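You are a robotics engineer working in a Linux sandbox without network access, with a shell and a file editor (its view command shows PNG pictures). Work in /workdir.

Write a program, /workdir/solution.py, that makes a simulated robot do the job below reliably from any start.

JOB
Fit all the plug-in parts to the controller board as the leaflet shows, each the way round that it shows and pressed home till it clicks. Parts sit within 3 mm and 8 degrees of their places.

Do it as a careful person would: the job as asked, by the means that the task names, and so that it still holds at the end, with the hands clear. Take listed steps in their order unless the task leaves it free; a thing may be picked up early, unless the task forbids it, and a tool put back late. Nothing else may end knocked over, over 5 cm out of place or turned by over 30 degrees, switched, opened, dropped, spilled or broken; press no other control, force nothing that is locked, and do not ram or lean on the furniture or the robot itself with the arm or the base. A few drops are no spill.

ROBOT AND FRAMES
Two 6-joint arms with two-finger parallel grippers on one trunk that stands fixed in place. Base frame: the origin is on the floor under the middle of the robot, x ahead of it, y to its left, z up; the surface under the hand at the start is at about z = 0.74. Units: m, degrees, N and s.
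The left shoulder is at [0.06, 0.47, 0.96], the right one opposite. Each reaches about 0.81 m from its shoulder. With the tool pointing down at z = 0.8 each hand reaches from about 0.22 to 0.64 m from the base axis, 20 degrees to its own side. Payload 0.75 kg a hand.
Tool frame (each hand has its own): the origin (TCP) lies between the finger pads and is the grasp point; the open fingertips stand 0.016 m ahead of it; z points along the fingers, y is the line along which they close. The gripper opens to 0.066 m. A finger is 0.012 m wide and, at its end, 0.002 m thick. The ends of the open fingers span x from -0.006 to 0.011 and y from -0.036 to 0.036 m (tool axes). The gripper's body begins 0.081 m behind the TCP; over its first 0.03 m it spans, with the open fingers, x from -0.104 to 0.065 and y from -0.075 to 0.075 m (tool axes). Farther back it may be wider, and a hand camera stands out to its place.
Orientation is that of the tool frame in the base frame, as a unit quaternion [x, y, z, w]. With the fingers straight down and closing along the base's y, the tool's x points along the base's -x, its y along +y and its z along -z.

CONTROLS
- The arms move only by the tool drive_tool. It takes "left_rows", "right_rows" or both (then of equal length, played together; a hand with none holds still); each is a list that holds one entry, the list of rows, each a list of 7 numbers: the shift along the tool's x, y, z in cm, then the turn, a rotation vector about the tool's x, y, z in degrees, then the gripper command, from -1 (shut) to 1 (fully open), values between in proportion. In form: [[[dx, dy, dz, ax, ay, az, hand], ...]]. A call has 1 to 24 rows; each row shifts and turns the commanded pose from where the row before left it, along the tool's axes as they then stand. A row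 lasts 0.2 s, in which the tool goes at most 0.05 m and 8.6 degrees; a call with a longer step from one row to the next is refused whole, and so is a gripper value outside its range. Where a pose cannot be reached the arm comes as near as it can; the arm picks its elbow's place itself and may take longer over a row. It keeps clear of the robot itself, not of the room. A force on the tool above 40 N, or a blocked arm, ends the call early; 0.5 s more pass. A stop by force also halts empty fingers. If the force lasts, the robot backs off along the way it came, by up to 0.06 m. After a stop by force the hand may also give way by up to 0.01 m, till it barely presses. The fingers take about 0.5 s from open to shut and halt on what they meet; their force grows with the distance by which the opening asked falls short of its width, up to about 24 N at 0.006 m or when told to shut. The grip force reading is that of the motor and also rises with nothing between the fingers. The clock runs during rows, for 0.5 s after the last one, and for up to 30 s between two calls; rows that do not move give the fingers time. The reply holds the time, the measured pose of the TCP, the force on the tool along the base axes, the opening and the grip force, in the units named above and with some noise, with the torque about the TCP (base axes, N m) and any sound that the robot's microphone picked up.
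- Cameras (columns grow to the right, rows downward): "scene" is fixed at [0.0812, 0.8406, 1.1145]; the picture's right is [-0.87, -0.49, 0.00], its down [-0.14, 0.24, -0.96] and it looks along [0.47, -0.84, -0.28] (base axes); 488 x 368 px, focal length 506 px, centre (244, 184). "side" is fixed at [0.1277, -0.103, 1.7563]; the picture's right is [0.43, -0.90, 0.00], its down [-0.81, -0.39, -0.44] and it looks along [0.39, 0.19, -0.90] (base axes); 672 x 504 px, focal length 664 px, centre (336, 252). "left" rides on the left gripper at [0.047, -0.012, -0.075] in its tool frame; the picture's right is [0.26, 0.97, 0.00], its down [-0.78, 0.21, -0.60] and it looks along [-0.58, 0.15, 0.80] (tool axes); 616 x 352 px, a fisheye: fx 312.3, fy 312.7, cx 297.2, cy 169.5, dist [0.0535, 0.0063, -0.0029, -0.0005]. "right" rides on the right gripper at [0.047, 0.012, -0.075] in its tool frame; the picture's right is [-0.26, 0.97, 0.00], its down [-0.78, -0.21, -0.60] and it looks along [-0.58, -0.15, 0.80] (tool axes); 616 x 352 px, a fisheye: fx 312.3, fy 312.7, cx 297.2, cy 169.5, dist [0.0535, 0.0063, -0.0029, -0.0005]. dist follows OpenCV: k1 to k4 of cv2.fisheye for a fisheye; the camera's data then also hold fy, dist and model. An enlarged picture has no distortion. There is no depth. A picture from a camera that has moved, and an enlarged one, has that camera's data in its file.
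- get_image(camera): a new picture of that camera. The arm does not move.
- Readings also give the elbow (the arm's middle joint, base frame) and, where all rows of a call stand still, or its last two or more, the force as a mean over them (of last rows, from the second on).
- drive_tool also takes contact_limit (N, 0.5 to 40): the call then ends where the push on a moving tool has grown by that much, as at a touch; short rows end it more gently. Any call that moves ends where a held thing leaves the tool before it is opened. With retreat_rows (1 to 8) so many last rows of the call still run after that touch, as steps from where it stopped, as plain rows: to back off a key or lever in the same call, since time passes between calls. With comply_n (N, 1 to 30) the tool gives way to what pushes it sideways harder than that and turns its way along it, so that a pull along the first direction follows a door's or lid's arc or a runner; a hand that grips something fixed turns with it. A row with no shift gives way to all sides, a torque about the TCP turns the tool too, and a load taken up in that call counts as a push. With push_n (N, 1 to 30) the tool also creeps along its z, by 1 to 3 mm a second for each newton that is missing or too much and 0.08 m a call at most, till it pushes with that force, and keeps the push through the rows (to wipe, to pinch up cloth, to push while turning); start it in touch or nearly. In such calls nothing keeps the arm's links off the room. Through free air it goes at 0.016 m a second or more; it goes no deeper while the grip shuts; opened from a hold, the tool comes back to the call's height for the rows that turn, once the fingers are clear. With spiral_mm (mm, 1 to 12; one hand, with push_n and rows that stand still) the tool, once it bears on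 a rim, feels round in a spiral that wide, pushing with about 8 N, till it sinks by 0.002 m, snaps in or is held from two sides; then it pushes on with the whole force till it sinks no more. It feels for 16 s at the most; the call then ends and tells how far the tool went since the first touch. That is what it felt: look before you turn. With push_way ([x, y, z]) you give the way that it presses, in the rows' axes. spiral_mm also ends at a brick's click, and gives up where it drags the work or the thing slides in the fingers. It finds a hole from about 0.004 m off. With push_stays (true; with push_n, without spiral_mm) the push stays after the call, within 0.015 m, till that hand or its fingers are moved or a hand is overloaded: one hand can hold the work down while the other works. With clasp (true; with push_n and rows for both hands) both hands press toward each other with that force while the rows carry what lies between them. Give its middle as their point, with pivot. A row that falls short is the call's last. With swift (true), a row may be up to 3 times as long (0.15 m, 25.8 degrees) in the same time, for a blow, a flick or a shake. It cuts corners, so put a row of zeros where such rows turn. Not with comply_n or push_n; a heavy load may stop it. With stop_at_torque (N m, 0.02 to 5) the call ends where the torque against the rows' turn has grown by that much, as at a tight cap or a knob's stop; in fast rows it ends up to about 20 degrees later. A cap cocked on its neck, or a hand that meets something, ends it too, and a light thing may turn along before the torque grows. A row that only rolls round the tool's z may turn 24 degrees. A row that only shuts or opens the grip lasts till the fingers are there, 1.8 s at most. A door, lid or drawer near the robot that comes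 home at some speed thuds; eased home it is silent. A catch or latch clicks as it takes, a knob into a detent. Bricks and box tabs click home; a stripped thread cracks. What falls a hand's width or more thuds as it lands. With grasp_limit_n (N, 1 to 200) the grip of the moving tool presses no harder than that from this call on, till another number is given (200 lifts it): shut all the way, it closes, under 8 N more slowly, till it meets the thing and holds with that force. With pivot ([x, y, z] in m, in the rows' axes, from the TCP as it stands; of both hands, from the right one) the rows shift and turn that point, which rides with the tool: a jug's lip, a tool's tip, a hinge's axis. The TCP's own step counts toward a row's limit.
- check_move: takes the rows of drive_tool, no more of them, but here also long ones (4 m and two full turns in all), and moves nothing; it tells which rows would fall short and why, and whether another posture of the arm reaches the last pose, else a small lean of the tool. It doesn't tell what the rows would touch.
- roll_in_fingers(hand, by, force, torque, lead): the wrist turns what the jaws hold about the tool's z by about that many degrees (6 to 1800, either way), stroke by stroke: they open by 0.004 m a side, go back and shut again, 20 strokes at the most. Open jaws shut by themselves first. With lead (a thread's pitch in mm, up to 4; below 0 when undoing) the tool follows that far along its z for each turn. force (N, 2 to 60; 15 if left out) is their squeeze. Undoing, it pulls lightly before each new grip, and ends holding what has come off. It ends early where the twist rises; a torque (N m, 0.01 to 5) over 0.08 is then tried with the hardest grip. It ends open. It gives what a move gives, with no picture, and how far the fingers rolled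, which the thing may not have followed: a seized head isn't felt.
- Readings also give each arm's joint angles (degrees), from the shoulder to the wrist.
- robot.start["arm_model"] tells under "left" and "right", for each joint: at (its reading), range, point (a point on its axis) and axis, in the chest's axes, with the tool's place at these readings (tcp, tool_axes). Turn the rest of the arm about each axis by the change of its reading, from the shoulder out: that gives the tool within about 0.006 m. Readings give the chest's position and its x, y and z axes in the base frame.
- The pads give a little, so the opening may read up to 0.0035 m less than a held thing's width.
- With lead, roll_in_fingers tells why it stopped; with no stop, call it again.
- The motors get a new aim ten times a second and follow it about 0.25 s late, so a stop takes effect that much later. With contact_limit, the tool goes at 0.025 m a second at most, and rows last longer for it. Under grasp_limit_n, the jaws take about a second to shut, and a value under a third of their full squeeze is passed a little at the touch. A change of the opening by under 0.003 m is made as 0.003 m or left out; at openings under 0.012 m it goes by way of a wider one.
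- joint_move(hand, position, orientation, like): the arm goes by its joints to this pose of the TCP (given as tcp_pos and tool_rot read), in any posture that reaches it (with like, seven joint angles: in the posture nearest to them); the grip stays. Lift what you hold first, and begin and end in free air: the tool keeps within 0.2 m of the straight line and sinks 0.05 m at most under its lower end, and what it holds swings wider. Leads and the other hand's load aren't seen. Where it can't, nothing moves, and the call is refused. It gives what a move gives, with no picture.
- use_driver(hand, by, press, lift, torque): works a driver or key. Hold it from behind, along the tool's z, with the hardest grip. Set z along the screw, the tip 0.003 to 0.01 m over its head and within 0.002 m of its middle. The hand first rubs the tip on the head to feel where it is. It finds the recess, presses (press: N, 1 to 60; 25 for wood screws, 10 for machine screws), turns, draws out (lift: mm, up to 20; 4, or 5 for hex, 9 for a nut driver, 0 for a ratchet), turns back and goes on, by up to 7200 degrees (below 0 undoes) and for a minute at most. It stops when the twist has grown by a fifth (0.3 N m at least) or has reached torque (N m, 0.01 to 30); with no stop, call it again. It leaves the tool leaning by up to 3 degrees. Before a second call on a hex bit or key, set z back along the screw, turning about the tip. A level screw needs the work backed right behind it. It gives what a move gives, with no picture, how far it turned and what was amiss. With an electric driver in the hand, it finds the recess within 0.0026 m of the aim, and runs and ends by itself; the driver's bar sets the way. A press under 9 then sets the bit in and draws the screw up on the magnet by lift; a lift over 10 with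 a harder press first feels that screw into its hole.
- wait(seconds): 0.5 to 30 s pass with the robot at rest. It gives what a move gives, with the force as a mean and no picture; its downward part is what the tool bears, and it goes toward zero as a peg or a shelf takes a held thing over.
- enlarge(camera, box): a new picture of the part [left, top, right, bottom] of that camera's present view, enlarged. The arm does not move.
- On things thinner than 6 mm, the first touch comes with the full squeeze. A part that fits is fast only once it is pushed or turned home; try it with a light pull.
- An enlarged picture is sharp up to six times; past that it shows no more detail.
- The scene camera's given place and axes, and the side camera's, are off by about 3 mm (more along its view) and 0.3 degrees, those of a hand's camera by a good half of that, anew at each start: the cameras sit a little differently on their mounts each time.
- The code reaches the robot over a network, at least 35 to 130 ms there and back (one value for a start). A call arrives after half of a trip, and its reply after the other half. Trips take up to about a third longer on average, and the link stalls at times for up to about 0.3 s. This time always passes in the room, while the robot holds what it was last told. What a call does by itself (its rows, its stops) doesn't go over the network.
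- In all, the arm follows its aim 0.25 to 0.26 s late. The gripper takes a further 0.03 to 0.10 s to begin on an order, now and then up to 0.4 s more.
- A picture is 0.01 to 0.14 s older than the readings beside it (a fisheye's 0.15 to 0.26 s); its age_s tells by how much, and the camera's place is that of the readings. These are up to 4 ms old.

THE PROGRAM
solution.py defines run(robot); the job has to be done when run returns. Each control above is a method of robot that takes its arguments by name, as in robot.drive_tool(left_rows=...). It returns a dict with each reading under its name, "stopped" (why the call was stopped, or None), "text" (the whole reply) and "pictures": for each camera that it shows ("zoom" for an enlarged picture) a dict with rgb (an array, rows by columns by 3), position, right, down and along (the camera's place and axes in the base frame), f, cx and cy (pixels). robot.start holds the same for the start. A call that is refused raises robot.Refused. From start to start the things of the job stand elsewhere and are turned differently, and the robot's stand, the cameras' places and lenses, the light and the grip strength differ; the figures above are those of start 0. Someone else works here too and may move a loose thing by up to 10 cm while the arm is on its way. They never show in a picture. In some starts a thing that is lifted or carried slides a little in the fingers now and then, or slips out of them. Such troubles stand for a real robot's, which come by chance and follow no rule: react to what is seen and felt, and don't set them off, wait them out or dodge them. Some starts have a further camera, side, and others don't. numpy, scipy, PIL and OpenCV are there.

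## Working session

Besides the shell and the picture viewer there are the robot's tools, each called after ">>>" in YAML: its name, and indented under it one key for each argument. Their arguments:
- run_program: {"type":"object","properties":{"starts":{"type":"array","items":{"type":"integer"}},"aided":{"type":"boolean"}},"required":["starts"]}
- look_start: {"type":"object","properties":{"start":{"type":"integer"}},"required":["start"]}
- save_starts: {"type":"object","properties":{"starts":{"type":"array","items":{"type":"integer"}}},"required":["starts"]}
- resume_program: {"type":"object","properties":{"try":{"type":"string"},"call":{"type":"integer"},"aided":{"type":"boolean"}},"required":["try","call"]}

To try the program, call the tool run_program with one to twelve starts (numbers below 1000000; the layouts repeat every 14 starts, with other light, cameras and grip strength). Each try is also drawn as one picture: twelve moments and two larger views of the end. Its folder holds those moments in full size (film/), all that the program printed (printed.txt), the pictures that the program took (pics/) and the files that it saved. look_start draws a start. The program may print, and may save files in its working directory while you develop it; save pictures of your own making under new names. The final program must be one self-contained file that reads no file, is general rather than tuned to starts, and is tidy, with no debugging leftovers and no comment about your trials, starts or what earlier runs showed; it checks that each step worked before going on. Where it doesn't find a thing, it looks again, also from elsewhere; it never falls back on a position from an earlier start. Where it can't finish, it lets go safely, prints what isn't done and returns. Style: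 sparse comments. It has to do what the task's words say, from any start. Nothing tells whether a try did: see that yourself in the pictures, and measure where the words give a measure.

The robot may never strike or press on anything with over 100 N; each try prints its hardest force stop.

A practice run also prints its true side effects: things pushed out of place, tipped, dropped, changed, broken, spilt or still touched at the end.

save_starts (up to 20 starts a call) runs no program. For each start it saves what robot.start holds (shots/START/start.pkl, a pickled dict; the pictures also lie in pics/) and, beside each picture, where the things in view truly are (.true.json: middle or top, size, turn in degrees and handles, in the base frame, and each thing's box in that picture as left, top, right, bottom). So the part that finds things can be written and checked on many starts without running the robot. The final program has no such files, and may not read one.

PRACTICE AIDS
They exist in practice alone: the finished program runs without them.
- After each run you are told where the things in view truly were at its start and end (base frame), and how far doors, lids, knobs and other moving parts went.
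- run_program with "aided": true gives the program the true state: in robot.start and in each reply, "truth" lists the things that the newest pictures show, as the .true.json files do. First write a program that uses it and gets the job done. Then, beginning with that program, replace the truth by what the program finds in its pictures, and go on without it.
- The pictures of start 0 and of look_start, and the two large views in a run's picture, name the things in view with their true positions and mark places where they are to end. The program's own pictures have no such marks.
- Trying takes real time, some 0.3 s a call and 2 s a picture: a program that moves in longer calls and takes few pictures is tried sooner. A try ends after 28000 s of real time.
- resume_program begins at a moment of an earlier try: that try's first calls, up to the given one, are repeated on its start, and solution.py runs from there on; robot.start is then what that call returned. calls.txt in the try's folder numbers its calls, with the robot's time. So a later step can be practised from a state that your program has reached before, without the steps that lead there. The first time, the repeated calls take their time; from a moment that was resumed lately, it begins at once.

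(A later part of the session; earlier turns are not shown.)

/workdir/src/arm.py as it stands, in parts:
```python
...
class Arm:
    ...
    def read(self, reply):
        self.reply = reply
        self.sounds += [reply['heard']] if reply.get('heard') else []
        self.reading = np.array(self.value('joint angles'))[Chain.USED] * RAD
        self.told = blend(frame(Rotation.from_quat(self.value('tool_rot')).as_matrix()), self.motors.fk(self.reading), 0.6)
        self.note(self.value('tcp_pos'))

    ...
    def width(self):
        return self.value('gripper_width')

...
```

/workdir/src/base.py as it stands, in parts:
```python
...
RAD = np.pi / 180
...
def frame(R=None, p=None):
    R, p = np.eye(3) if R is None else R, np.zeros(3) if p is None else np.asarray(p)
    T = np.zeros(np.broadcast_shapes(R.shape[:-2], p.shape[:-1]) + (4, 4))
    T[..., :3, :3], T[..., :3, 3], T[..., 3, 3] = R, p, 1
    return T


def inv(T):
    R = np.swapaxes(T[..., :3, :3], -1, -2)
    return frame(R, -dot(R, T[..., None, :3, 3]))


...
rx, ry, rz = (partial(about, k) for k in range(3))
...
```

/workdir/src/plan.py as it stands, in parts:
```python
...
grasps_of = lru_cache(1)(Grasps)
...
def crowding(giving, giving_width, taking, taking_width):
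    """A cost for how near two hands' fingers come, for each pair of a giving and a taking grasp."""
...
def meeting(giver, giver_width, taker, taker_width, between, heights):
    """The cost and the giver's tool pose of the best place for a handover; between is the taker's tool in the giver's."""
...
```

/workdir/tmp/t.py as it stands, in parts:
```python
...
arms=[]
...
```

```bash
        last = self.direct[self.other[arm]] + g.cost
        finals = g.cheapest(last, 40)
        across = (crowding(g.tools[some], g.width[some], g.tools[finals], g.width[finals]) + last[finals]).min(1, initial=np.inf)
        twice = 2 * self.HANDOVER + 3 + np.min(self.direct[arm] + g.cost)
        return np.minimum(np.minimum(self.direct[arm][some], self.HANDOVER + across), twice)

    def choices(self, arm, cost):
        """Grasps by this arm with the cost of the whole way, given the cost of taking each, best first."""
        g = self.grasps
        cost = cost + g.cost
        some = g.cheapest(cost + self.direct[arm], 10)
        if not len(some) or (cost + self.direct[arm]).min() > cost.min() + self.HANDOVER + 0.5:
            some = np.union1d(some, g.cheapest(cost, 50))
        return sorted(zip(cost[some] + self.onward(arm, some), some))

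    def seat_for(self, arm, held, width):
        """The cost and the turn of the best way to seat the part as it is held now."""
        raised = shifted(self.seats, 0.3 * self.place.depth * Z)
        costs = self.costs(arm, raised, inv(held)[None], opened(width, 0.005), self.heights)[:, 0]
        return costs.min(), self.place.turns[costs.argmin()]

    def handover(self, giver, held, width):
        """The cost, the giver's pose and the taker's grasp of the best handover."""
        g, taker, found = self.grasps, self.other[giver], [(np.inf, None, None)]
        for turn in self.place.turns[::max(len(self.place.turns) // 6, 1)][:1 if len(self.place.turns) < 3 else 3]:
            tool = inv(held @ turn)
            for cost, i in self.choices(taker, crowding(tool[None], [width], g.tools, g.width)[0])[:25]:
                if cost + 0.5 < found[0][0]:
                    effort, pose = meeting(giver, width, taker, g.width[i], inv(tool) @ g.tools[i], self.heights)
                    found = sorted(found + [(cost + 0.5 * effort, pose, (turn @ g.tools[i], g.width[i]))], key=lambda f: f[0])
        return found[0][0] + self.HANDOVER, *found[0][1:]


def pressing_pose(arms, point, heights):
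    """The arm and tool pose that best bring the shut fingertips down on the point."""
    azimuth, tilt, roll = combinations(np.arange(0, 360, 15) * RAD, np.arange(5, 64, 5) * RAD, np.arange(0, 360, 30) * RAD)
    axes = pointing(azimuth, tilt, roll)
    tips = apply(frame(axes), finger_points(0)[finger_points(0)[:, 2] > TIP[2] - 0.001])
    weights = np.exp((tips[..., 2].min(1, keepdims=True) - tips[..., 2]) / 0.0004)
    touch = dot(np.swapaxes(tips, 1, 2), weights[:, None]) / weights.sum(1)[:, None]
    tools = frame(axes, point - touch)
    options = []
    for arm in arms:
        cost = pose_costs(arm, shifted(tools, 0.0015 * Z), 0.0, heights) + ramp((arm.chain.ik(tools)[:, 1] / RAD - 60) / 10) * 3
        options.append((cost.min(), arm, tools[cost.argmin()]))
    cost, arm, tool = min(options, key=lambda o: o[0])
    if not np.isfinite(cost):
        raise Setback('no way to press on it')
    return arm, tool
'''
open('src/plan.py','w').write(s)
EOF
cat > src/job.py <<'EOF'


# ---------------------------------------------------------------- getting about and looking

class Workplace:
    def __init__(self, robot):
        self.arms = [Arm(robot, 'left'), Arm(robot, 'right')]
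        self.steps = leaflet_steps()
        self.places = [place for step in self.steps for place in step]
        self.cal = self.chart = None
        self.heights = Heights(np.full(Heights.CELLS, 0.81, np.float32))
        self.mistaken = []

    def other(self, arm):
        return self.arms[arm is self.arms[0]]

    def nearer_arm(self, point):
        return min(self.arms, key=lambda arm: np.linalg.norm(point - arm.chain.shoulder))

    def fitted(self):
        return [(SHAPES[p.kind], self.cal.board @ p.seat) for p in self.places if p.filled]

    def with_board(self, heights):
        for shape, T in [(BOARD, self.cal.board)] + self.fitted():
            heights.add_shape(shape, T)
        return heights

    def room_along(self, arm, path):
        tools, other = arm.chain.fk(np.array(path)), self.other(arm)
        pts = apply(tools, np.concatenate([hand_points(arm.width, arm.side), arm.load]))
        near = apply(inv(other.pose), pts)
        return np.min([self.heights.room(pts, 8), room_at_fingers(near, other.width) - 0.01, room_at_body(near, other.side) - 0.01], 0)

    def travel(self, arm, goal, rest=2):
        """Through free air to a posture, by the first of several ways that has room."""
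        lift = np.eye(6)[1] * RAD
        ways = [[], [arm.q - 6 * lift], [goal - 6 * lift]] + [[arm.q - k * lift, goal - k * lift] for k in (5, 10, 18)]
        ways.append([arm.q - 10 * lift, arm.home, goal - 10 * lift])
        ways.append([arm.home, np.r_[arm.home[:3], goal[3:]], goal - np.eye(6)[0] * (goal[0] - arm.home[0]) / 3])
        tried = []
        for via in ways:
            path = [q for a, b in pairwise([arm.q, *via, goal]) for q in arm.sweep(a, b)]
            room = self.room_along(arm, [q for a, b in pairwise([arm.q] + path) for q in (a, (a + b) / 2)] + [goal])
            steps = np.arange(len(room))
            needed = np.minimum(np.minimum(room[0] + 0.003 * steps, room[-1] + 0.003 * steps[::-1]) - 0.002, 0.025)
            tried.append((np.min(room - needed), path))
            if tried[-1][0] >= 0:
                break
        arm.follow(max(tried, key=lambda t: t[0])[1], rest)

    def park(self, arm):
        if np.abs(arm.q - arm.home).max() > 8 * RAD:
            self.travel(arm, arm.home, 0)

    def go_alone(self, arm, T):
        self.park(self.other(arm))
        self.travel(arm, arm.chain.ik(T))

    def look_at(self, point, distance, radius, slope=25, turn=0, arm=None):
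        """A picture of the point from about that distance, slope and side, with the fingers masked."""
        arm = arm or self.nearer_arm(point)
        way = point - arm.chain.shoulder
        azimuth = np.arctan2(way[1], way[0])
        aside, tilt, roll, off, far = combinations(*(np.array(a) * RAD for a in (range(-60, 61, 30), range(-15, 50, 10), range(-150, 151, 50),
                                                                                 (22, 30, 38))), distance * np.array([1, 1.2, 1.5, 2]))
        axes, rays = pointing(azimuth + aside, tilt, roll), np.stack([-np.sin(off), 0 * off, np.cos(off)], 1)
        tools = frame(axes, point) @ frame(None, -arm.eye * [1, 0, 1] - far[:, None] * rays)
        q, cost = arm.chain.solve(tools)
        askew = np.arccos(np.clip(dot(axes, rays[:, None]) @ pointing(azimuth + turn * RAD, slope * RAD)[:, 2], -1, 1)) / RAD
        cost += 4 * np.log(far / distance) + (askew / 20) ** 2 + (off / RAD - 30) ** 2 / 500 + 0.15 * np.abs(q - arm.q).max(1) + (tilt / RAD / 90) ** 2
        best = [i for i in np.argsort(cost)[:300] if np.isfinite(cost[i])]
        best = [i for i, room in zip(best, self.heights.room(apply(tools[best], hand_points(0.066, arm.side)), 8)) if room > 0.015]
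        if not best:
            raise Setback('no view of that spot')
        arm.set_jaws(0.066)
        self.go_alone(arm, tools[best[0]])
        return self.look_down(arm, point, radius)

    @staticmethod
    def look_down(arm, point, radius):
        view = arm.look(point, radius)
        view.seen = finger_mask(view, arm.pose, arm.width)
        return view

    def find_board(self):
        for x, y in ((0.52, 0), (0.5, 0.2), (0.5, -0.2), (0.38, 0), (0.62, 0)):
            point = np.array([x, y, MAT_TOP])
            view = self.look_at(point, 0.36, 0.2)
            T, quality, _ = max((fit_pose(view, BOARD, T, loose(0.015, 5), (3, 2, 2, 1, 1, 0), count=500) for T in board_guesses(view, point)),
                                key=lambda fit: fit[1])
            trace('board', view, [(BOARD, T)], quality)
            if quality > 0.3:
                centre = apply(T, BOARD.middle)
                self.cal = Calibration(self.arms, frame(rz(np.arctan2(T[1, 0], T[0, 0])), [*centre[:2], MAT_TOP]))
                return
        raise Setback('the board was not found')

    def sight_board(self, view, others=()):
        """Where this picture shows the board; a good sighting also improves the arm's calibration."""
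        fresh = sum(s[0] is view.arm for s in self.cal.sightings) < 4
        T, quality, covariance = fit_pose(view, BOARD, self.cal.board, 3 * self.cal.spread(view),
                                          (4, 4, 3, 3, 2, 2, 1, 1, 0) if fresh else (3, 2, 1, 1, 0), others, 600)
        note('sight', quality, rel(self.cal.board, T))
        return self.cal.add(view, T, covariance) if quality > 0.33 else None

    def calibrate(self, arm):
        middle = apply(self.cal.board, BOARD.middle)
        way = (middle - arm.chain.shoulder) * [1, 1, 0]
        good = 0
        for aside, tilt, roll, back in ((0, 10, 0, 11), (35, 35, -60, 9), (0, 15, -70, 9), (0, 25, -140, 9), (0, 40, 0, 10), (-35, 35, 60, 9),
                                        (0, 15, 70, 9), (0, 25, 140, 9), (-50, 20, 0, 12), (50, 20, 0, 12), (0, 25, 30, 14), (0, 25, -30, 14)):
            tools = frame(pointing(np.arctan2(way[1], way[0]) + aside * RAD, tilt * RAD, roll * RAD),
                          middle - np.outer(np.arange(8) * 0.015, unit(way))) @ frame(None, [0.03, 0, -back / 100])
            self.go_alone(arm, tools[np.argmin(arm.chain.solve(tools)[1] + 0.3 * np.arange(8))])
            good += self.sight_board(self.look_down(arm, apply(arm.pose @ arm.mount, [0, -0.015, 0.2]), 0.1)) is not None
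            if good == 8:
                return
        raise Setback('the %s camera does not see the board well' % arm.name)

    def scan(self, point, anew=True, slope=10, turn=0):
        view = self.look_at(point, 0.27, 0.15, slope, turn)
        trace('survey', view, point=point, board=self.cal.board)
        self.chart.add(view, point, 0.2, anew)

    def survey(self, turn=0):
        """Chart all of the table that the arms can reach."""
        self.chart.merit[:] = 0
        for k, y in enumerate(np.linspace(0.42, -0.38, 6)):
            for x in (0.32, 0.49, 0.66)[::1 if k % 2 else -1]:
                self.scan(np.array([x, y, MAT_TOP]), False, 25 if turn else 10, turn)

    def take_stock(self):
        self.chart.sort_out()
        self.heights = self.with_board(self.chart.heights(True))

    def get_bearings(self):
        for arm in self.arms:
            arm.jump(arm.home)
        self.find_board()
        for arm in self.arms[::-1]:
            self.calibrate(arm)
        self.chart = Chart(self.cal.board)
        self.survey()
        self.chart.lay_out()
        self.take_stock()

    def inspect(self, kind, point, turn):
        """Look closely at what lies at the point; a sighting if it is a part of that kind."""
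        view = self.look_at(point, 0.16, 0.065, 25, turn)
        self.chart.add(view, point, 0.09, True)
        self.take_stock()
        points = [p for _, p in self.chart.spots(kind) if np.linalg.norm(p - point) < 0.03][:2]
        if not points:
            trace('gone', view, [], kind)
            return None
        points = [view.ground(view.project(np.r_[p[:2], MAT_TOP]), p[2]) for p in points]
        others = [(BOARD, self.cal.board), (self.chart.slab, self.chart.mat)]
        seen = locate(view, kind, points, others)
        rival = max((locate(view, k, [seen.middle], others).score for k in lookalikes(kind, self.places)), default=0)
        trace('part', view, [(SHAPES[kind], seen.pose)], kind, seen.edges, seen.score, rival, point=points[0])
        return seen if seen.score > max(0.52, rival) else None

    def find(self, kind):
        """A sighting of a loose part of that kind; where it is not, look around, and then everywhere anew."""
        for turn in (0, 70, -70):
            for _ in range(8):
                spots = [p for _, p in self.chart.spots(kind) if not any(k == kind and np.linalg.norm(p - m) < 0.018 for k, m in self.mistaken)]
                if not spots:
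                    break
                seen = self.inspect(kind, spots[0], turn)
                if seen:
                    return seen
                self.mistaken.append((kind, spots[0]))
                self.scan(spots[0])
                self.take_stock()
            self.mistaken = []
            self.survey(turn + 35)
            self.take_stock()
        raise Missing('it was not found')


class Missing(Setback):
    """A part is nowhere to be seen."""


def lookalikes(kind, places):
    """Other parts, not yet fitted, of much the same colour."""
    kinds = {p.kind for p in places if not p.filled} - {kind}
    return [k for k in kinds if SHAPES[k].paint[0] == SHAPES[kind].paint[0] or {k, kind} <= set(GREY_PARTS)]


# ---------------------------------------------------------------- the job

class Job(Workplace):
    def __init__(self, robot):
        super().__init__(robot)
        self.holder = self.held = self.span = None
        self.luck = np.random.default_rng(0)

    def fingers(self, *arms):
        return [(finger_shape(max(arm.width, self.span - 0.001) if arm is self.holder else arm.width), arm.pose) for arm in arms]

    def hold(self, arm, kind, pose):
        self.holder, self.held = arm, inv(arm.pose) @ pose
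        arm.load = apply(self.held, SHAPES[kind].hull)

    def let_go(self, arm, opening):
        arm.work_jaws(opening)
        arm.load = arm.load[:0]
        if arm is self.holder:
            self.holder = None

    def close_on(self, arm, kind, pose, width):
        arm.work_jaws(0)
        arm.play([arm.aim])
        note('grip', width * 1e3, arm.width * 1e3)
        if not -0.0045 < arm.width - width < 0.003 or arm.width < 0.001:
            arm.work_jaws(opened(width))
            raise Setback('the fingers did not close on it')
        middle = apply(inv(arm.pose) @ pose, grasps_of(family(kind)).pinches[0].middle)
        self.hold(arm, kind, shifted(pose, -middle[1] * arm.pose[:3, 1]))
        self.span = width

    def see_held(self, kind, view=None, others=(), search=True):
        """Measure how the part lies in the fingers."""
        arm, shape = self.holder, SHAPES[kind]
        view = view or arm.look(apply(arm.pose @ self.held, shape.middle), 0.034)
        others = self.fingers(arm) + list(others)
        seen = Sighting(view, kind, arm.pose @ self.held, loose(0.002, 7), others).refined()
        if search:
            seen = seen.or_turned()
            if seen.score < 0.55:
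                seen = max(seen, locate(view, kind, [apply(arm.pose @ self.held, shape.middle)], others), key=lambda s: s.score)
        trace('held', view, [(shape, seen.pose)], seen.edges, seen.score, rel(arm.pose @ self.held, seen.pose), 'w', arm.width * 1e3)
        if seen.edges < 0.2:
            raise Setback('it cannot be made out in the fingers')
        self.hold(arm, kind, seen.pose)

    def choose_pick(self, route, seen):
        """The arm, the grasp and the jaws' width for the cheapest way from where the part lies to its place."""
        g, poses, options = route.grasps, seen.pose @ route.place.turns[:1 if len(route.place.turns) < 3 else 9], []
        hull = apply(seen.pose, SHAPES[seen.kind].hull)
        shadow = seen.view.ground(seen.view.project(np.concatenate([hull + 0.004 * d for d in (X, Y, -X, -Y)])), MAT_TOP)
        for wary in (True, False):
            heights = self.with_board(self.chart.heights(wary, shadow))
            for arm in self.arms:
                costs = route.costs(arm, poses, g.tools, opened(g.width), heights)
                options += [(cost + 1.5 * (not wary), arm, inv(seen.pose) @ poses[costs[:, i].argmin()] @ g.tools[i], g.width[i])
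                            for cost, i in route.choices(arm, costs.min(0) + self.whims(route))[:1]]
            if options and min(o[0] for o in options) < 3.5:
                break
        if not options or not np.isfinite(min(o[0] for o in options)):
            raise Setback('no way to take it')
        note('pick', *['%s %.1f' % (o[1].name, o[0]) for o in options])
        return min(options, key=lambda o: o[0])[1:]

    def whims(self, route):
        """After failures, other grasps get their chance."""
        g = route.grasps
        return self.luck.random(g.group.max() + 1)[g.group] * min(route.place.failures, 3) * 0.7

    def resting(self, seen):
        """The seen pose, moved along the line of sight toward where the part would touch the ground."""
        hull, ray = apply(seen.pose, SHAPES[seen.kind].hull), unit(seen.middle - seen.view.pose[:3, 3])
        beyond = self.chart.beyond[Heights.cells(hull)]
        hover = np.min(hull[:, 2] - np.where(beyond < -0.002, MAT_TOP, TABLE))
        note('hover', hover * 1e3)
        return shifted(seen.pose, 0.5 * hover * ray / min(ray[2], -0.5) * -1) if abs(hover) < 0.004 and np.ptp(np.sign(beyond)) == 0 else seen.pose

    def pick(self, route):
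        kind = route.place.kind
        seen = self.find(kind)
        for _ in range(3):
            seen.pose = self.resting(seen)
            arm, grasp, width = self.choose_pick(route, seen)
            tool = seen.pose @ grasp
            up = unit(Z - tool[2, 1] * tool[:3, 1])
            note('grasp', arm.name, width * 1e3, 'tilt', np.arccos(-tool[2, 2]) / RAD, 'in part', np.arccos(-grasp[2, 2]) / RAD, 'up', f1(seen.pose[2, :3]), 'q', f1(arm.chain.ik(tool) / RAD))
            arm.set_jaws(opened(width, 0.022))
            self.go_alone(arm, shifted(tool, 0.04 * Z - 0.01 * tool[:3, 2]))
            arm.line(shifted(tool, 0.024 * up), 0.01, 2)
            view = arm.look(seen.middle, 0.04)
            again = Sighting(view, kind, seen.pose, loose(0.002, 5), self.fingers(arm) + seen.others[:2]).refined().or_turned()
            trace('hover', view, [(SHAPES[kind], again.pose)], again.edges, again.score, rel(seen.pose, again.pose))
            if again.score < 0.45:
                raise Setback('it is no longer there')
            changed, seen = gap(seen.pose, again.pose), again
            seen.others = seen.others[1:]
            if changed[1] < 12 * RAD:
                break
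        pose = self.resting(seen)
        tool = pose @ grasp
        arm.set_jaws(opened(width))
        arm.line(shifted(tool, 0.014 * up), 0.005, 2)
        arm.line(shifted(tool, 0.0007 * up), 0.004, 2)
        miss = arm.settle(tool, 0.001)
        note('settled', miss * 1e3, rel(tool, arm.pose))
        self.close_on(arm, kind, pose, width)
        self.chart.wipe(seen)
        arm.line(shifted(arm.pose, 0.04 * Z), 0.008, 2)
        self.take_stock()
        self.see_held(kind)

    def hand_over(self, route, pose, grasp, width):
        giver, taker, kind = self.holder, self.other(self.holder), route.place.kind
        self.go_alone(giver, pose)
        giver.settle(pose, 0.003, 1)
        part = giver.pose @ self.held
        taker.set_jaws(opened(width))
        self.travel(taker, taker.chain.ik(part @ grasp @ frame(None, -0.06 * Z)))
        taker.line(part @ grasp @ frame(None, -0.022 * Z), 0.01, 2)
        view = taker.look(apply(part, SHAPES[kind].middle), 0.04)
        seen = Sighting(view, kind, part, loose(0.0015, 2), self.fingers(giver, taker)).refined()
        trace('offer', view, [(SHAPES[kind], seen.pose)], seen.edges, seen.score, rel(part, seen.pose))
        if seen.edges > 0.35 and gap(part, seen.pose)[1] < 8 * RAD:
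            part = seen.pose
        taker.line(part @ grasp @ frame(None, -0.008 * Z), 0.005, 1)
        taker.line(part @ grasp, 0.004, 2)
        miss = taker.settle(part @ grasp, 0.001)
        note('settled', miss * 1e3, rel(part @ grasp, taker.pose))
        giver_opening = opened(self.span, 0.006)
        self.close_on(taker, kind, part, width)
        self.let_go(giver, giver_opening)
        giver.line(giver.pose @ frame(None, -0.06 * Z), 0.008)
        self.park(giver)
        taker.play([taker.aim])
        self.see_held(kind)

    def bring(self, route):
        """Pass the part from hand to hand until one holds it as its place needs; gives the turn to seat it at."""
        for passes in range(5):
            cost, turn = route.seat_for(self.holder, self.held, self.span)
            grasp = inv(self.held)
            cost += route.grasps.pinch_of(grasp).weakness(grasp[None])[0] * (len(route.place.turns) < 3) + 1.5 * route.place.refusals * (passes == 0)
            note('direct', self.holder.name, cost)
            if cost < 4 + passes:
                return turn
            across, pose, taking = route.handover(self.holder, self.held, self.span)
            note('across', across)
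            if cost <= across + passes and np.isfinite(cost):
                return turn
            if pose is None:
                break
            self.hand_over(route, pose, *taking)
            route.place.refusals = 0
        self.put_down(route.place.kind)
        raise Setback('no grasp on it suits its place')

    def gauge(self, place, turn, search=False):
        """One picture of the held part over its place; gives the seat as seen beside it."""
        arm, shape = self.holder, SHAPES[place.kind]
        view = arm.look(apply(arm.pose @ self.held, shape.middle * [1, 1, 0]), 0.047)
        board = self.sight_board(view, self.fingers(arm) + self.fitted() + [(shape, arm.pose @ self.held)])
        board = self.cal.board if board is None else board
        self.see_held(place.kind, view, [(BOARD, board)] + self.fitted(), search)
        return board @ place.seat @ turn

    def offset(self, seat):
        return (self.holder.pose @ self.held)[:3, 3] - seat[:3, 3]

    def feel_in(self, place, seat):
        """Set the part on the socket's rim and drag it, under a light push, to the middle."""
        arm, bias = self.holder, (place.depth - 0.003) * Z
        seated = seat @ inv(self.held)
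        arm.line(shifted(seated, (place.depth + 0.003) * Z), 0.003)
        log = []
        for k in range(12):
            miss = self.offset(seat)
            log.append('(%s)' % f1(miss * 1e3))
            if k and miss[2] < place.depth - 0.0005 and np.hypot(*miss[:2]) < 0.0005 or miss[2] < place.depth - 0.002:
                break
            bias -= np.r_[0.7 * miss[:2], 0.0015 * (k > 0 and miss[2] > place.depth + 0.0001 and bias[2] > place.depth - 0.007)]
            arm.follow([arm.chain.ik(shifted(seated, bias))])
        note('feel', *log, rel(seat, arm.pose @ self.held))

    def push(self, arm, seated, point, forces):
        """Push harder and harder until the part clicks."""
        arm.sounds.clear()
        for force in forces:
            going = arm.bear_down(shifted(seated, max(arm.pose[2, 3] - seated[2, 3] - 0.002, 0) * Z), force, point)
            note('push', force, f1((arm.pose[:3, 3] - seated[:3, 3]) * 1e3), f1(arm.value('ft_force')), 'sh', arm.aim[1] / RAD)
            if 'snap' in arm.sounds or not going:
                break
        arm.ease()
        return 'snap' in arm.sounds

    def insert(self, place, turn):
        arm, seat = self.holder, self.cal.board @ place.seat @ turn
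        self.go_alone(arm, shifted(seat @ inv(self.held), (place.depth + 0.035) * Z))
        note('insert', arm.name, 'tilt', np.arccos(-arm.pose[2, 2]) / RAD, 'q', f1(arm.chain.ik(seat @ inv(self.held)) / RAD))
        for attempt in range(3):
            arm.line(shifted(seat @ inv(self.held), (place.depth + 0.008) * Z), 0.01, 2)
            seat = self.gauge(place, turn)
            self.feel_in(place, seat)
            place.done = self.push(arm, seat @ inv(self.held), apply(seat, place.top), (8, 14, 20, 24, 28, 32))
            if not place.done:
                seat = self.gauge(place, turn)
            note('after', rel(seat, arm.pose @ self.held))
            if place.done or self.offset(seat)[2] < max(place.depth - 0.002, 0.001):
                place.filled = True
                self.let_go(arm, opened(self.span, 0.005))
                arm.line(shifted(arm.pose, 0.035 * Z), 0.008, 2)
                self.take_stock()
                return
        place.refusals += 1
        raise Setback('it does not go in')

    def check(self, place, view):
        """How the part lies against its seat."""
        others = [(s, T) for s, T in self.fitted() if np.linalg.norm(T[:3, 3] - apply(self.cal.board, place.seat[:3, 3])) > 0.002]
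        others += self.fingers(view.arm)
        board = self.sight_board(view, self.fitted() + self.fingers(view.arm))
        board = self.cal.board if board is None else board
        seat = board @ place.seat
        seen = max((Sighting(view, place.kind, shifted(seat, h * Z), loose(0.002, 4), others + [(BOARD, board)]) for h in (0, 0.004)),
                   key=lambda s: s.score).refined()
        trace('check', view, [(SHAPES[place.kind], seen.pose)], seen.edges, seen.score, rel(seat, seen.pose))
        return seen, inv(seat) @ seen.pose

    def press_home(self, place):
        point = apply(self.cal.board @ place.seat, place.top)
        self.check(place, self.look_at(point, 0.13, 0.05))
        if place.done:
            return
        arm, tool = pressing_pose(self.arms, point, self.heights)
        note('poke', arm.name, 'tilt', np.arccos(-tool[2, 2]) / RAD, 'q', f1(arm.chain.ik(tool) / RAD))
        arm.set_jaws(0)
        self.go_alone(arm, shifted(tool, 0.035 * Z))
        arm.line(shifted(tool, 0.009 * Z), 0.008, 2)
        arm.settle(shifted(tool, 0.009 * Z), 0.001)
        place.done = self.push(arm, tool, point, (6, 12, 18, 23, 28, 32, 36, 46))
        arm.line(shifted(tool, 0.035 * Z), 0.01)
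        self.check(place, self.look_at(point, 0.13, 0.05))
        if not place.done:
            place.done = True
            note('NOCLICK', place.kind)

    def put_down(self, kind):
        """Lay the held part on a free spot of the mat."""
        arm, hull = self.holder, apply(self.held, SHAPES[kind].hull)
        x, y, aside, tilt, roll = combinations(np.arange(-0.09, 0.06, 0.03), np.arange(0.05, 0.33, 0.03) * arm.side,
                                               np.arange(-90, 91, 45) * RAD, np.arange(0, 50, 15) * RAD, np.arange(0, 360, 45) * RAD)
        axes, spots = pointing(aside - 0.5 * arm.side, tilt, roll), apply(self.chart.mat, np.stack([x, y, 0 * x], 1))
        lowest = np.minimum((axes[:, 2] @ hull.T).min(1), (axes[:, 2] @ finger_points(0.04).T).min(1) - 0.001)
        tools = frame(axes, spots - np.outer(lowest - 0.001, Z))
        ok = self.heights.at(spots, 30) < MAT_TOP + 0.001
        cost = pose_costs(arm, tools[ok], opened(self.span), self.heights) - 2 * (axes[ok] @ self.held[:3, 2])[:, 2]
        if np.isfinite(cost).any():
            self.go_alone(arm, shifted(tools[ok][cost.argmin()], 0.04 * Z))
            arm.line(tools[ok][cost.argmin()], 0.006, 2)
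        self.let_go(arm, opened(self.span))
        arm.line(shifted(arm.pose, 0.04 * Z), 0.01)
        self.scan(arm.pose[:3, 3] * [1, 1, 0] + MAT_TOP * Z)
        self.take_stock()

    def withdraw(self, place):
        """After a setback: take the push off, get clear, and see whether the part is still held."""
        for arm in sorted(self.arms, key=lambda arm: arm is self.holder):
            arm.ease()
            if arm is self.holder and arm.width < 0.4 * self.span:
                self.let_go(arm, opened(self.span))
            if np.abs(arm.q - arm.home).max() > 8 * RAD:
                way = -arm.pose[:3, 2] if self.holder is self.other(arm) else Z
                arm.play(arm.straight(arm.pose, shifted(arm.pose, 0.05 * way), 0.008))
        if not place.filled and self.holder is None:
            self.mistaken = []

    def fill(self, place):
        while not place.done and place.failures < 8:
            try:
                if not place.filled:
                    route = Route(self.arms, place, self.cal.board, self.heights)
                    if self.holder is None:
                        self.pick(route)
                    self.insert(place, self.bring(route))
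                self.press_home(place)
            except Setback as trouble:
                note('SETBACK', trouble)
                place.trouble = str(trouble)
                place.failures += 8 if isinstance(trouble, Missing) else 1
                self.withdraw(place)
        if self.holder:
            self.put_down(place.kind)

    def work(self):
        self.get_bearings()
        for place in self.places:
            note('=====', place.kind, 'cpu', time.process_time())
            if place.under is None or place.under.done:
                self.fill(place)
        for arm in self.arms:
            self.park(arm)


def run(robot):
    job = Job(robot)
    try:
        job.work()
    except (Setback, robot.Refused) as trouble:
        print('Stopped:', trouble)
    for place in job.places:
        if not place.done:
            print('Not done: %s (%s)' % (place.kind, place.trouble))
EOF
python3 - <<'EOF'
s=open('/workdir/src/models.py').read()
s=s.replace("        self.filled = self.done = False\n","        self.filled = self.done = False\n        self.failures, self.refusals, self.trouble = 0, 0, 'not begun'\n")
open('/workdir/src/models.py','w').write(s)
s=open('/workdir/src/arm.py').read()
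s=s.replace("self.grip, self.sounds = 1.0, []","self.grip, self.sounds, self.load = 1.0, [], np.zeros((0, 3))")
open('/workdir/src/arm.py','w').write(s)
s=open('/workdir/src/table.py').read()
s=s.replace("        x, y = self.half[0] + np.arange(8","        self.slab = Solid([box(0, 0, -12, *(self.half * 2000), -1, 'mat')])\n        x, y = self.half[0] + np.arange(8")
s=s.replace('''    def hue_off(self, paint):''','''    @staticmethod
    def shadow(seen):
        """The cells that a sighted part covers in its picture."""
        hull = apply(seen.pose, SHAPES[seen.kind].hull)
        pts = seen.view.ground(seen.view.project(np.concatenate([hull + 0.004 * way for way in (X, Y, -X, -Y)])), MAT_TOP)
        return cv2.fillConvexPoly(np.zeros(Heights.CELLS, np.uint8), cv2.convexHull(np.stack(Heights.cells(pts)[::-1], 1)), 1) > 0

    def hue_off(self, paint):''')
s=s.replace('''    def heights(self, wary, without=None):''','''    def heights(self, wary, without=False):''').replace('''        things = np.uint8(self.paint != self.BARE)
        if without is not None:
            cv2.fillConvexPoly(things, cv2.convexHull(np.stack(Heights.cells(without)[::-1], 1)), 0)
''','''        things = np.uint8((self.paint != self.BARE) > without)
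''')
open('/workdir/src/table.py','w').write(s)
s=open('/workdir/src/job.py').read()
s=s.replace('''        hull = apply(seen.pose, SHAPES[seen.kind].hull)
        shadow = seen.view.ground(seen.view.project(np.concatenate([hull + 0.004 * d for d in (X, Y, -X, -Y)])), MAT_TOP)
''','').replace("def choose_pick(self, route, seen):","def choose_pick(self, route, seen, shadow):").replace("self.choose_pick(route, seen)","self.choose_pick(route, seen, shadow)")
s=s.replace('''        seen = self.find(kind)
        for _ in range(3):''','''        seen = self.find(kind)
        shadow, around = self.chart.shadow(seen), seen.others
        for _ in range(3):''').replace("self.fingers(arm) + seen.others[:2]","self.fingers(arm) + around").replace("            seen.others = seen.others[1:]\n","").replace("self.chart.wipe(seen)","self.chart.merit[shadow] = 0")
open('/workdir/src/job.py','w').write(s)
s=open('/workdir/exp/devlog.py').read()
s+='''note = out
_run = run
def run(robot):
    try: _run(robot)
    except Exception: out(traceback.format_exc()); print(traceback.format_exc()[-600:])
    import resource
    out('END cpu', time.process_time(), 'MB', resource.getrusage(resource.RUSAGE_SELF).ru_maxrss // 1024)
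'''
open('/workdir/exp/devlog.py','w').write(s)
EOF
./mk.sh exp/devlog.py && cat > tmp/t.py <<'EOF'
exec(open('dev.py').read())
import time
s=pickle.load(open('shots/0/start.pkl','rb'))
class FA: pass
arms=[]
for h in ('left','right'):
    a=FA(); a.name=h; a.side=1 if h=='left' else -1; a.chain=Chain(s['arm_model'][h],np.array(s['chest position'])); arms.append(a)
B=frame(rz(-90*RAD),[.559,.03,.752]); base=Heights(); base.add_block(np.array([[.41,-.335],[.69,-.335],[.69,.395],[.41,.395]]),.752); base.add_shape(BOARD,B)
for step in leaflet_steps():
    p=step[0]; t=time.time(); r=Route(arms,p,B,base); g=r.grasps; t1=time.time()-t
    sh=SHAPES[p.kind]
    for name,R in (('flip',rx(np.pi)),('side',rx(np.pi/2))):
        t=time.time(); R=rz(.5)@R; P=frame(R,[.55,.25,.752-(sh.hull@R.T)[:,2].min()]); a=arms[0]
        c=r.costs(a,P@p.turns[:1 if len(p.turns)<3 else 9],g.tools,opened(g.width),base); cost,i=r.choices(a,c.min(0))[0]; held=inv(g.tools[i]); w=g.width[i]; o='%s %s N=%d %.1fs pick %.1f w%.0f'%(p.kind,name,len(g.tools),t1,cost,w*1e3)
        for k in range(3):
            d,_=r.seat_for(a,held,w); o+=' | %s direct %.1f'%(a.name[0],d)
            if d<4: break
            x,pose,tk=r.handover(a,held,w); o+=' across %.1f'%x
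            if pose is None: break
            o+=' z%.2f ang%.0f w%.0f'%(pose[2,3],np.arccos((held@tk[0])[2,2])/RAD,tk[1]*1e3); a=r.other[a]; held,w=inv(tk[0]),tk[1]
        print(o,'%.1fs'%(time.time()-t))
    base=Heights(base.z)
    for p in step: base.add_shape(SHAPES[p.kind],B@p.seat)
    t=time.time(); a,T=pressing_pose(arms,apply(B@p.seat,p.top),base); print('   press',a.name,np.arccos(-T[2,2])/RAD,a.chain.ik(T)/RAD,time.time()-t)
EOF
python3 tmp/t.py
```

```text
red driver flip N=13648 0.2s pick 8.4 w30 | l direct inf across 6.6 z0.85 ang104 w23 | r direct inf across 3.7 z0.85 ang96 w23 | l direct 0.1 0.7s
red driver side N=13648 0.2s pick 8.2 w23 | l direct inf across 6.1 z0.85 ang88 w30 | r direct inf across 2.7 z0.85 ang160 w23 | l direct 0.1 0.4s
   press right 35.00000000000002 [  45.0473   56.6665   54.3986  -14.757    35.7749 -155.5176] 0.06582927703857422
heat sink flip N=14768 0.2s pick 8.1 w14 | l direct inf across 18.9 z0.85 ang180 w14 | r direct inf across 11.6 z0.85 ang180 w14 | l direct inf across 18.9 z0.85 ang180 w14 0.7s
heat sink side N=14768 0.2s pick 8.1 w14 | l direct inf across 8.7 z0.85 ang88 w14 | r direct inf across 3.0 z0.85 ang160 w14 | l direct 0.1 0.4s
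   press right 35.00000000000002 [  45.1591   54.9697   54.759   -14.3997   37.0947 -155.9133] 0.06484222412109375
processor flip N=10380 0.2s pick 7.8 w23 | l direct inf across 5.7 z0.85 ang104 w52 | r direct inf across 6.3 z0.85 ang132 w52 | l direct 1.0 0.4s
processor side N=10380 0.2s pick 8.1 w52 | l direct inf across 5.4 z0.85 ang88 w23 | r direct inf across 2.6 z0.85 ang150 w52 | l direct 0.0 0.3s
   press left 10.000000000000012 [ 39.4584  51.0504  58.6646   1.1058  60.3354 -96.0052] 0.09722089767456055
regulator flip N=13676 0.2s pick 3.5 w23 | l direct inf across 3.5 z0.85 ang136 w25 | r direct 1.0 0.3s
regulator side N=13676 0.2s pick 4.8 w23 | l direct inf across 4.3 z0.85 ang111 w25 | r direct 1.1 0.3s
   press left 20.00000000000001 [ 41.9178  53.3642  54.9925   7.6583  52.8055 158.296 ] 0.08712363243103027
red fuse flip N=12912 0.2s pick 4.4 w5 | l direct inf across 4.4 z0.85 ang136 w19 | r direct 0.9 0.4s
red fuse side N=12912 0.2s pick inf w19 | l direct inf across 12.8 z0.85 ang92 w5 | r direct inf across inf 0.4s
   press right 29.99999999999999 [38.2357 53.2548 57.2168  5.2766 39.8209 -9.9222] 0.05681300163269043
relay flip N=17820 0.5s pick 2.7 w16 | l direct inf across 2.7 z0.85 ang160 w22 | r direct 0.2 0.4s
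relay side N=17820 0.5s pick 3.1 w22 | l direct inf across 3.0 z0.85 ang106 w16 | r direct 0.3 0.3s
   press right 20.00000000000001 [ 40.0825  49.1464  60.6095   8.5424  51.6646 155.8741] 0.08394193649291992
plug flip N=15060 0.2s pick 8.4 w22 | l direct inf across inf 0.4s
plug side N=15060 0.2s pick 8.4 w22 | l direct inf across 6.2 z0.85 ang88 w12 | r direct inf across 2.9 z0.85 ang148 w22 | l direct 0.4 0.5s
   press right 45.00000000000001 [  42.4212   59.9393   51.084   -20.2487   26.0695 -152.8145] 0.04319882392883301
knob flip N=1320 0.2s pick 8.3 w18 | l direct inf across inf 0.2s
knob side N=1320 0.2s pick 6.2 w18 | l direct 1.4 0.1s
   press right 25.000000000000004 [ 42.7687  53.1811  55.7841   9.7849  47.4461 157.6474] 0.08498454093933105
```

```bash
cd /workdir && cat > tmp/t2.py <<'EOF'
exec(open('tmp/t.py').read().split('for step in')[0])
rng=np.random.default_rng(0)
for fam in ('driver','heat sink','plug','fuse','knob'):
    g=grasps_of(fam); good=np.flatnonzero(g.cost<.7); I=rng.choice(good,12); J=rng.choice(good,300)
    T2=g.tools[J]
    if fam=='knob': T2=frame(rz(np.pi/2*rng.integers(0,2,300)))@T2
    C=crowding(g.tools[I],g.width[I],T2,g.width[J]); ang=np.arccos(np.clip(g.tools[I][:,:3,2]@T2[:,:3,2].T,-1,1))/RAD
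    same=np.abs(g.tools[I][:,:3,1]@T2[:,:3,1].T)>.9
    for sm in (True,False):
        o=''
        for lo,hi in ((75,100),(100,125),(125,150),(150,181)):
            m=(ang>=lo)&(ang<hi)&(same==sm); P=np.argwhere(m&np.isfinite(C)); P=P[rng.permutation(len(P))[:25]]
            r=[meeting(arms[0],g.width[I[i]],arms[1],g.width[J[j]],inv(g.tools[I[i]])@T2[j],base) for i,j in P]
            c=np.array([x[0] for x in r]); body=sum(x[1] is None for x in r)
            o+=' | %d: fing %.2f c%.1f  body %d ik %d /%d eff %.1f'%(lo,np.isfinite(C[m]).mean() if m.any() else -1,np.median(C[m&np.isfinite(C)]) if len(P) else -1,body,np.isinf(c).sum()-body,len(P),np.median(c[np.isfinite(c)]) if np.isfinite(c).any() else -1)
        print(fam[:5],'same' if sm else 'cross',o)
EOF
python3 tmp/t2.py 2>&1 | grep -v Warn
```

```text
drive same  | 75: fing 0.03 c0.9  body 0 ik 0 /6 eff 0.0 | 100: fing 0.07 c0.7  body 0 ik 0 /16 eff 0.0 | 125: fing 0.05 c0.5  body 0 ik 0 /11 eff 0.0 | 150: fing 0.09 c0.5  body 0 ik 0 /25 eff 0.0
drive cross  | 75: fing 0.02 c0.5  body 2 ik 0 /17 eff 0.0 | 100: fing 0.29 c0.6  body 0 ik 0 /25 eff 0.0 | 125: fing 0.48 c0.6  body 0 ik 0 /25 eff 0.0 | 150: fing 0.32 c0.4  body 0 ik 0 /12 eff 0.0
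heat  same  | 75: fing 0.00 c-1.0  body 0 ik 0 /0 eff -1.0 | 100: fing 0.00 c-1.0  body 0 ik 0 /0 eff -1.0 | 125: fing 0.00 c-1.0  body 0 ik 0 /0 eff -1.0 | 150: fing 0.00 c1.2  body 0 ik 0 /1 eff 0.0
heat  cross  | 75: fing 0.00 c-1.0  body 0 ik 0 /0 eff -1.0 | 100: fing 0.00 c-1.0  body 0 ik 0 /0 eff -1.0 | 125: fing 0.04 c1.1  body 0 ik 0 /6 eff 0.0 | 150: fing 0.37 c1.1  body 0 ik 0 /22 eff 0.0
plug same  | 75: fing 0.00 c-1.0  body 0 ik 0 /0 eff -1.0 | 100: fing 0.01 c0.8  body 0 ik 0 /4 eff 0.0 | 125: fing 0.00 c-1.0  body 0 ik 0 /0 eff -1.0 | 150: fing 0.02 c0.7  body 0 ik 0 /8 eff 0.0
plug cross  | 75: fing 0.02 c1.2  body 0 ik 0 /6 eff 0.0 | 100: fing 0.11 c0.4  body 0 ik 0 /25 eff 0.0 | 125: fing 0.37 c0.2  body 0 ik 0 /25 eff 0.0 | 150: fing 0.50 c0.2  body 0 ik 0 /19 eff 0.0
fuse same  | 75: fing 0.00 c-1.0  body 0 ik 0 /0 eff -1.0 | 100: fing 0.01 c0.9  body 0 ik 0 /3 eff 0.0 | 125: fing 0.04 c0.8  body 0 ik 0 /12 eff 0.0 | 150: fing 0.11 c0.7  body 0 ik 0 /25 eff 0.0
fuse cross  | 75: fing 0.00 c-1.0  body 0 ik 0 /0 eff -1.0 | 100: fing 0.01 c1.0  body 0 ik 0 /2 eff 0.0 | 125: fing 0.00 c-1.0  body 0 ik 0 /0 eff -1.0 | 150: fing 0.03 c1.0  body 0 ik 0 /2 eff 0.0
knob same  | 75: fing 0.00 c-1.0  body 0 ik 0 /0 eff -1.0 | 100: fing 0.00 c-1.0  body 0 ik 0 /0 eff -1.0 | 125: fing 0.00 c-1.0  body 0 ik 0 /0 eff -1.0 | 150: fing 0.02 c0.7  body 0 ik 0 /5 eff 0.0
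knob cross  | 75: fing 0.01 c1.2  body 0 ik 0 /3 eff 0.0 | 100: fing 0.10 c1.0  body 0 ik 0 /25 eff 0.0 | 125: fing 0.69 c0.7  body 0 ik 0 /25 eff 0.0 | 150: fing 1.00 c0.4  body 0 ik 0 /25 eff 0.0
```

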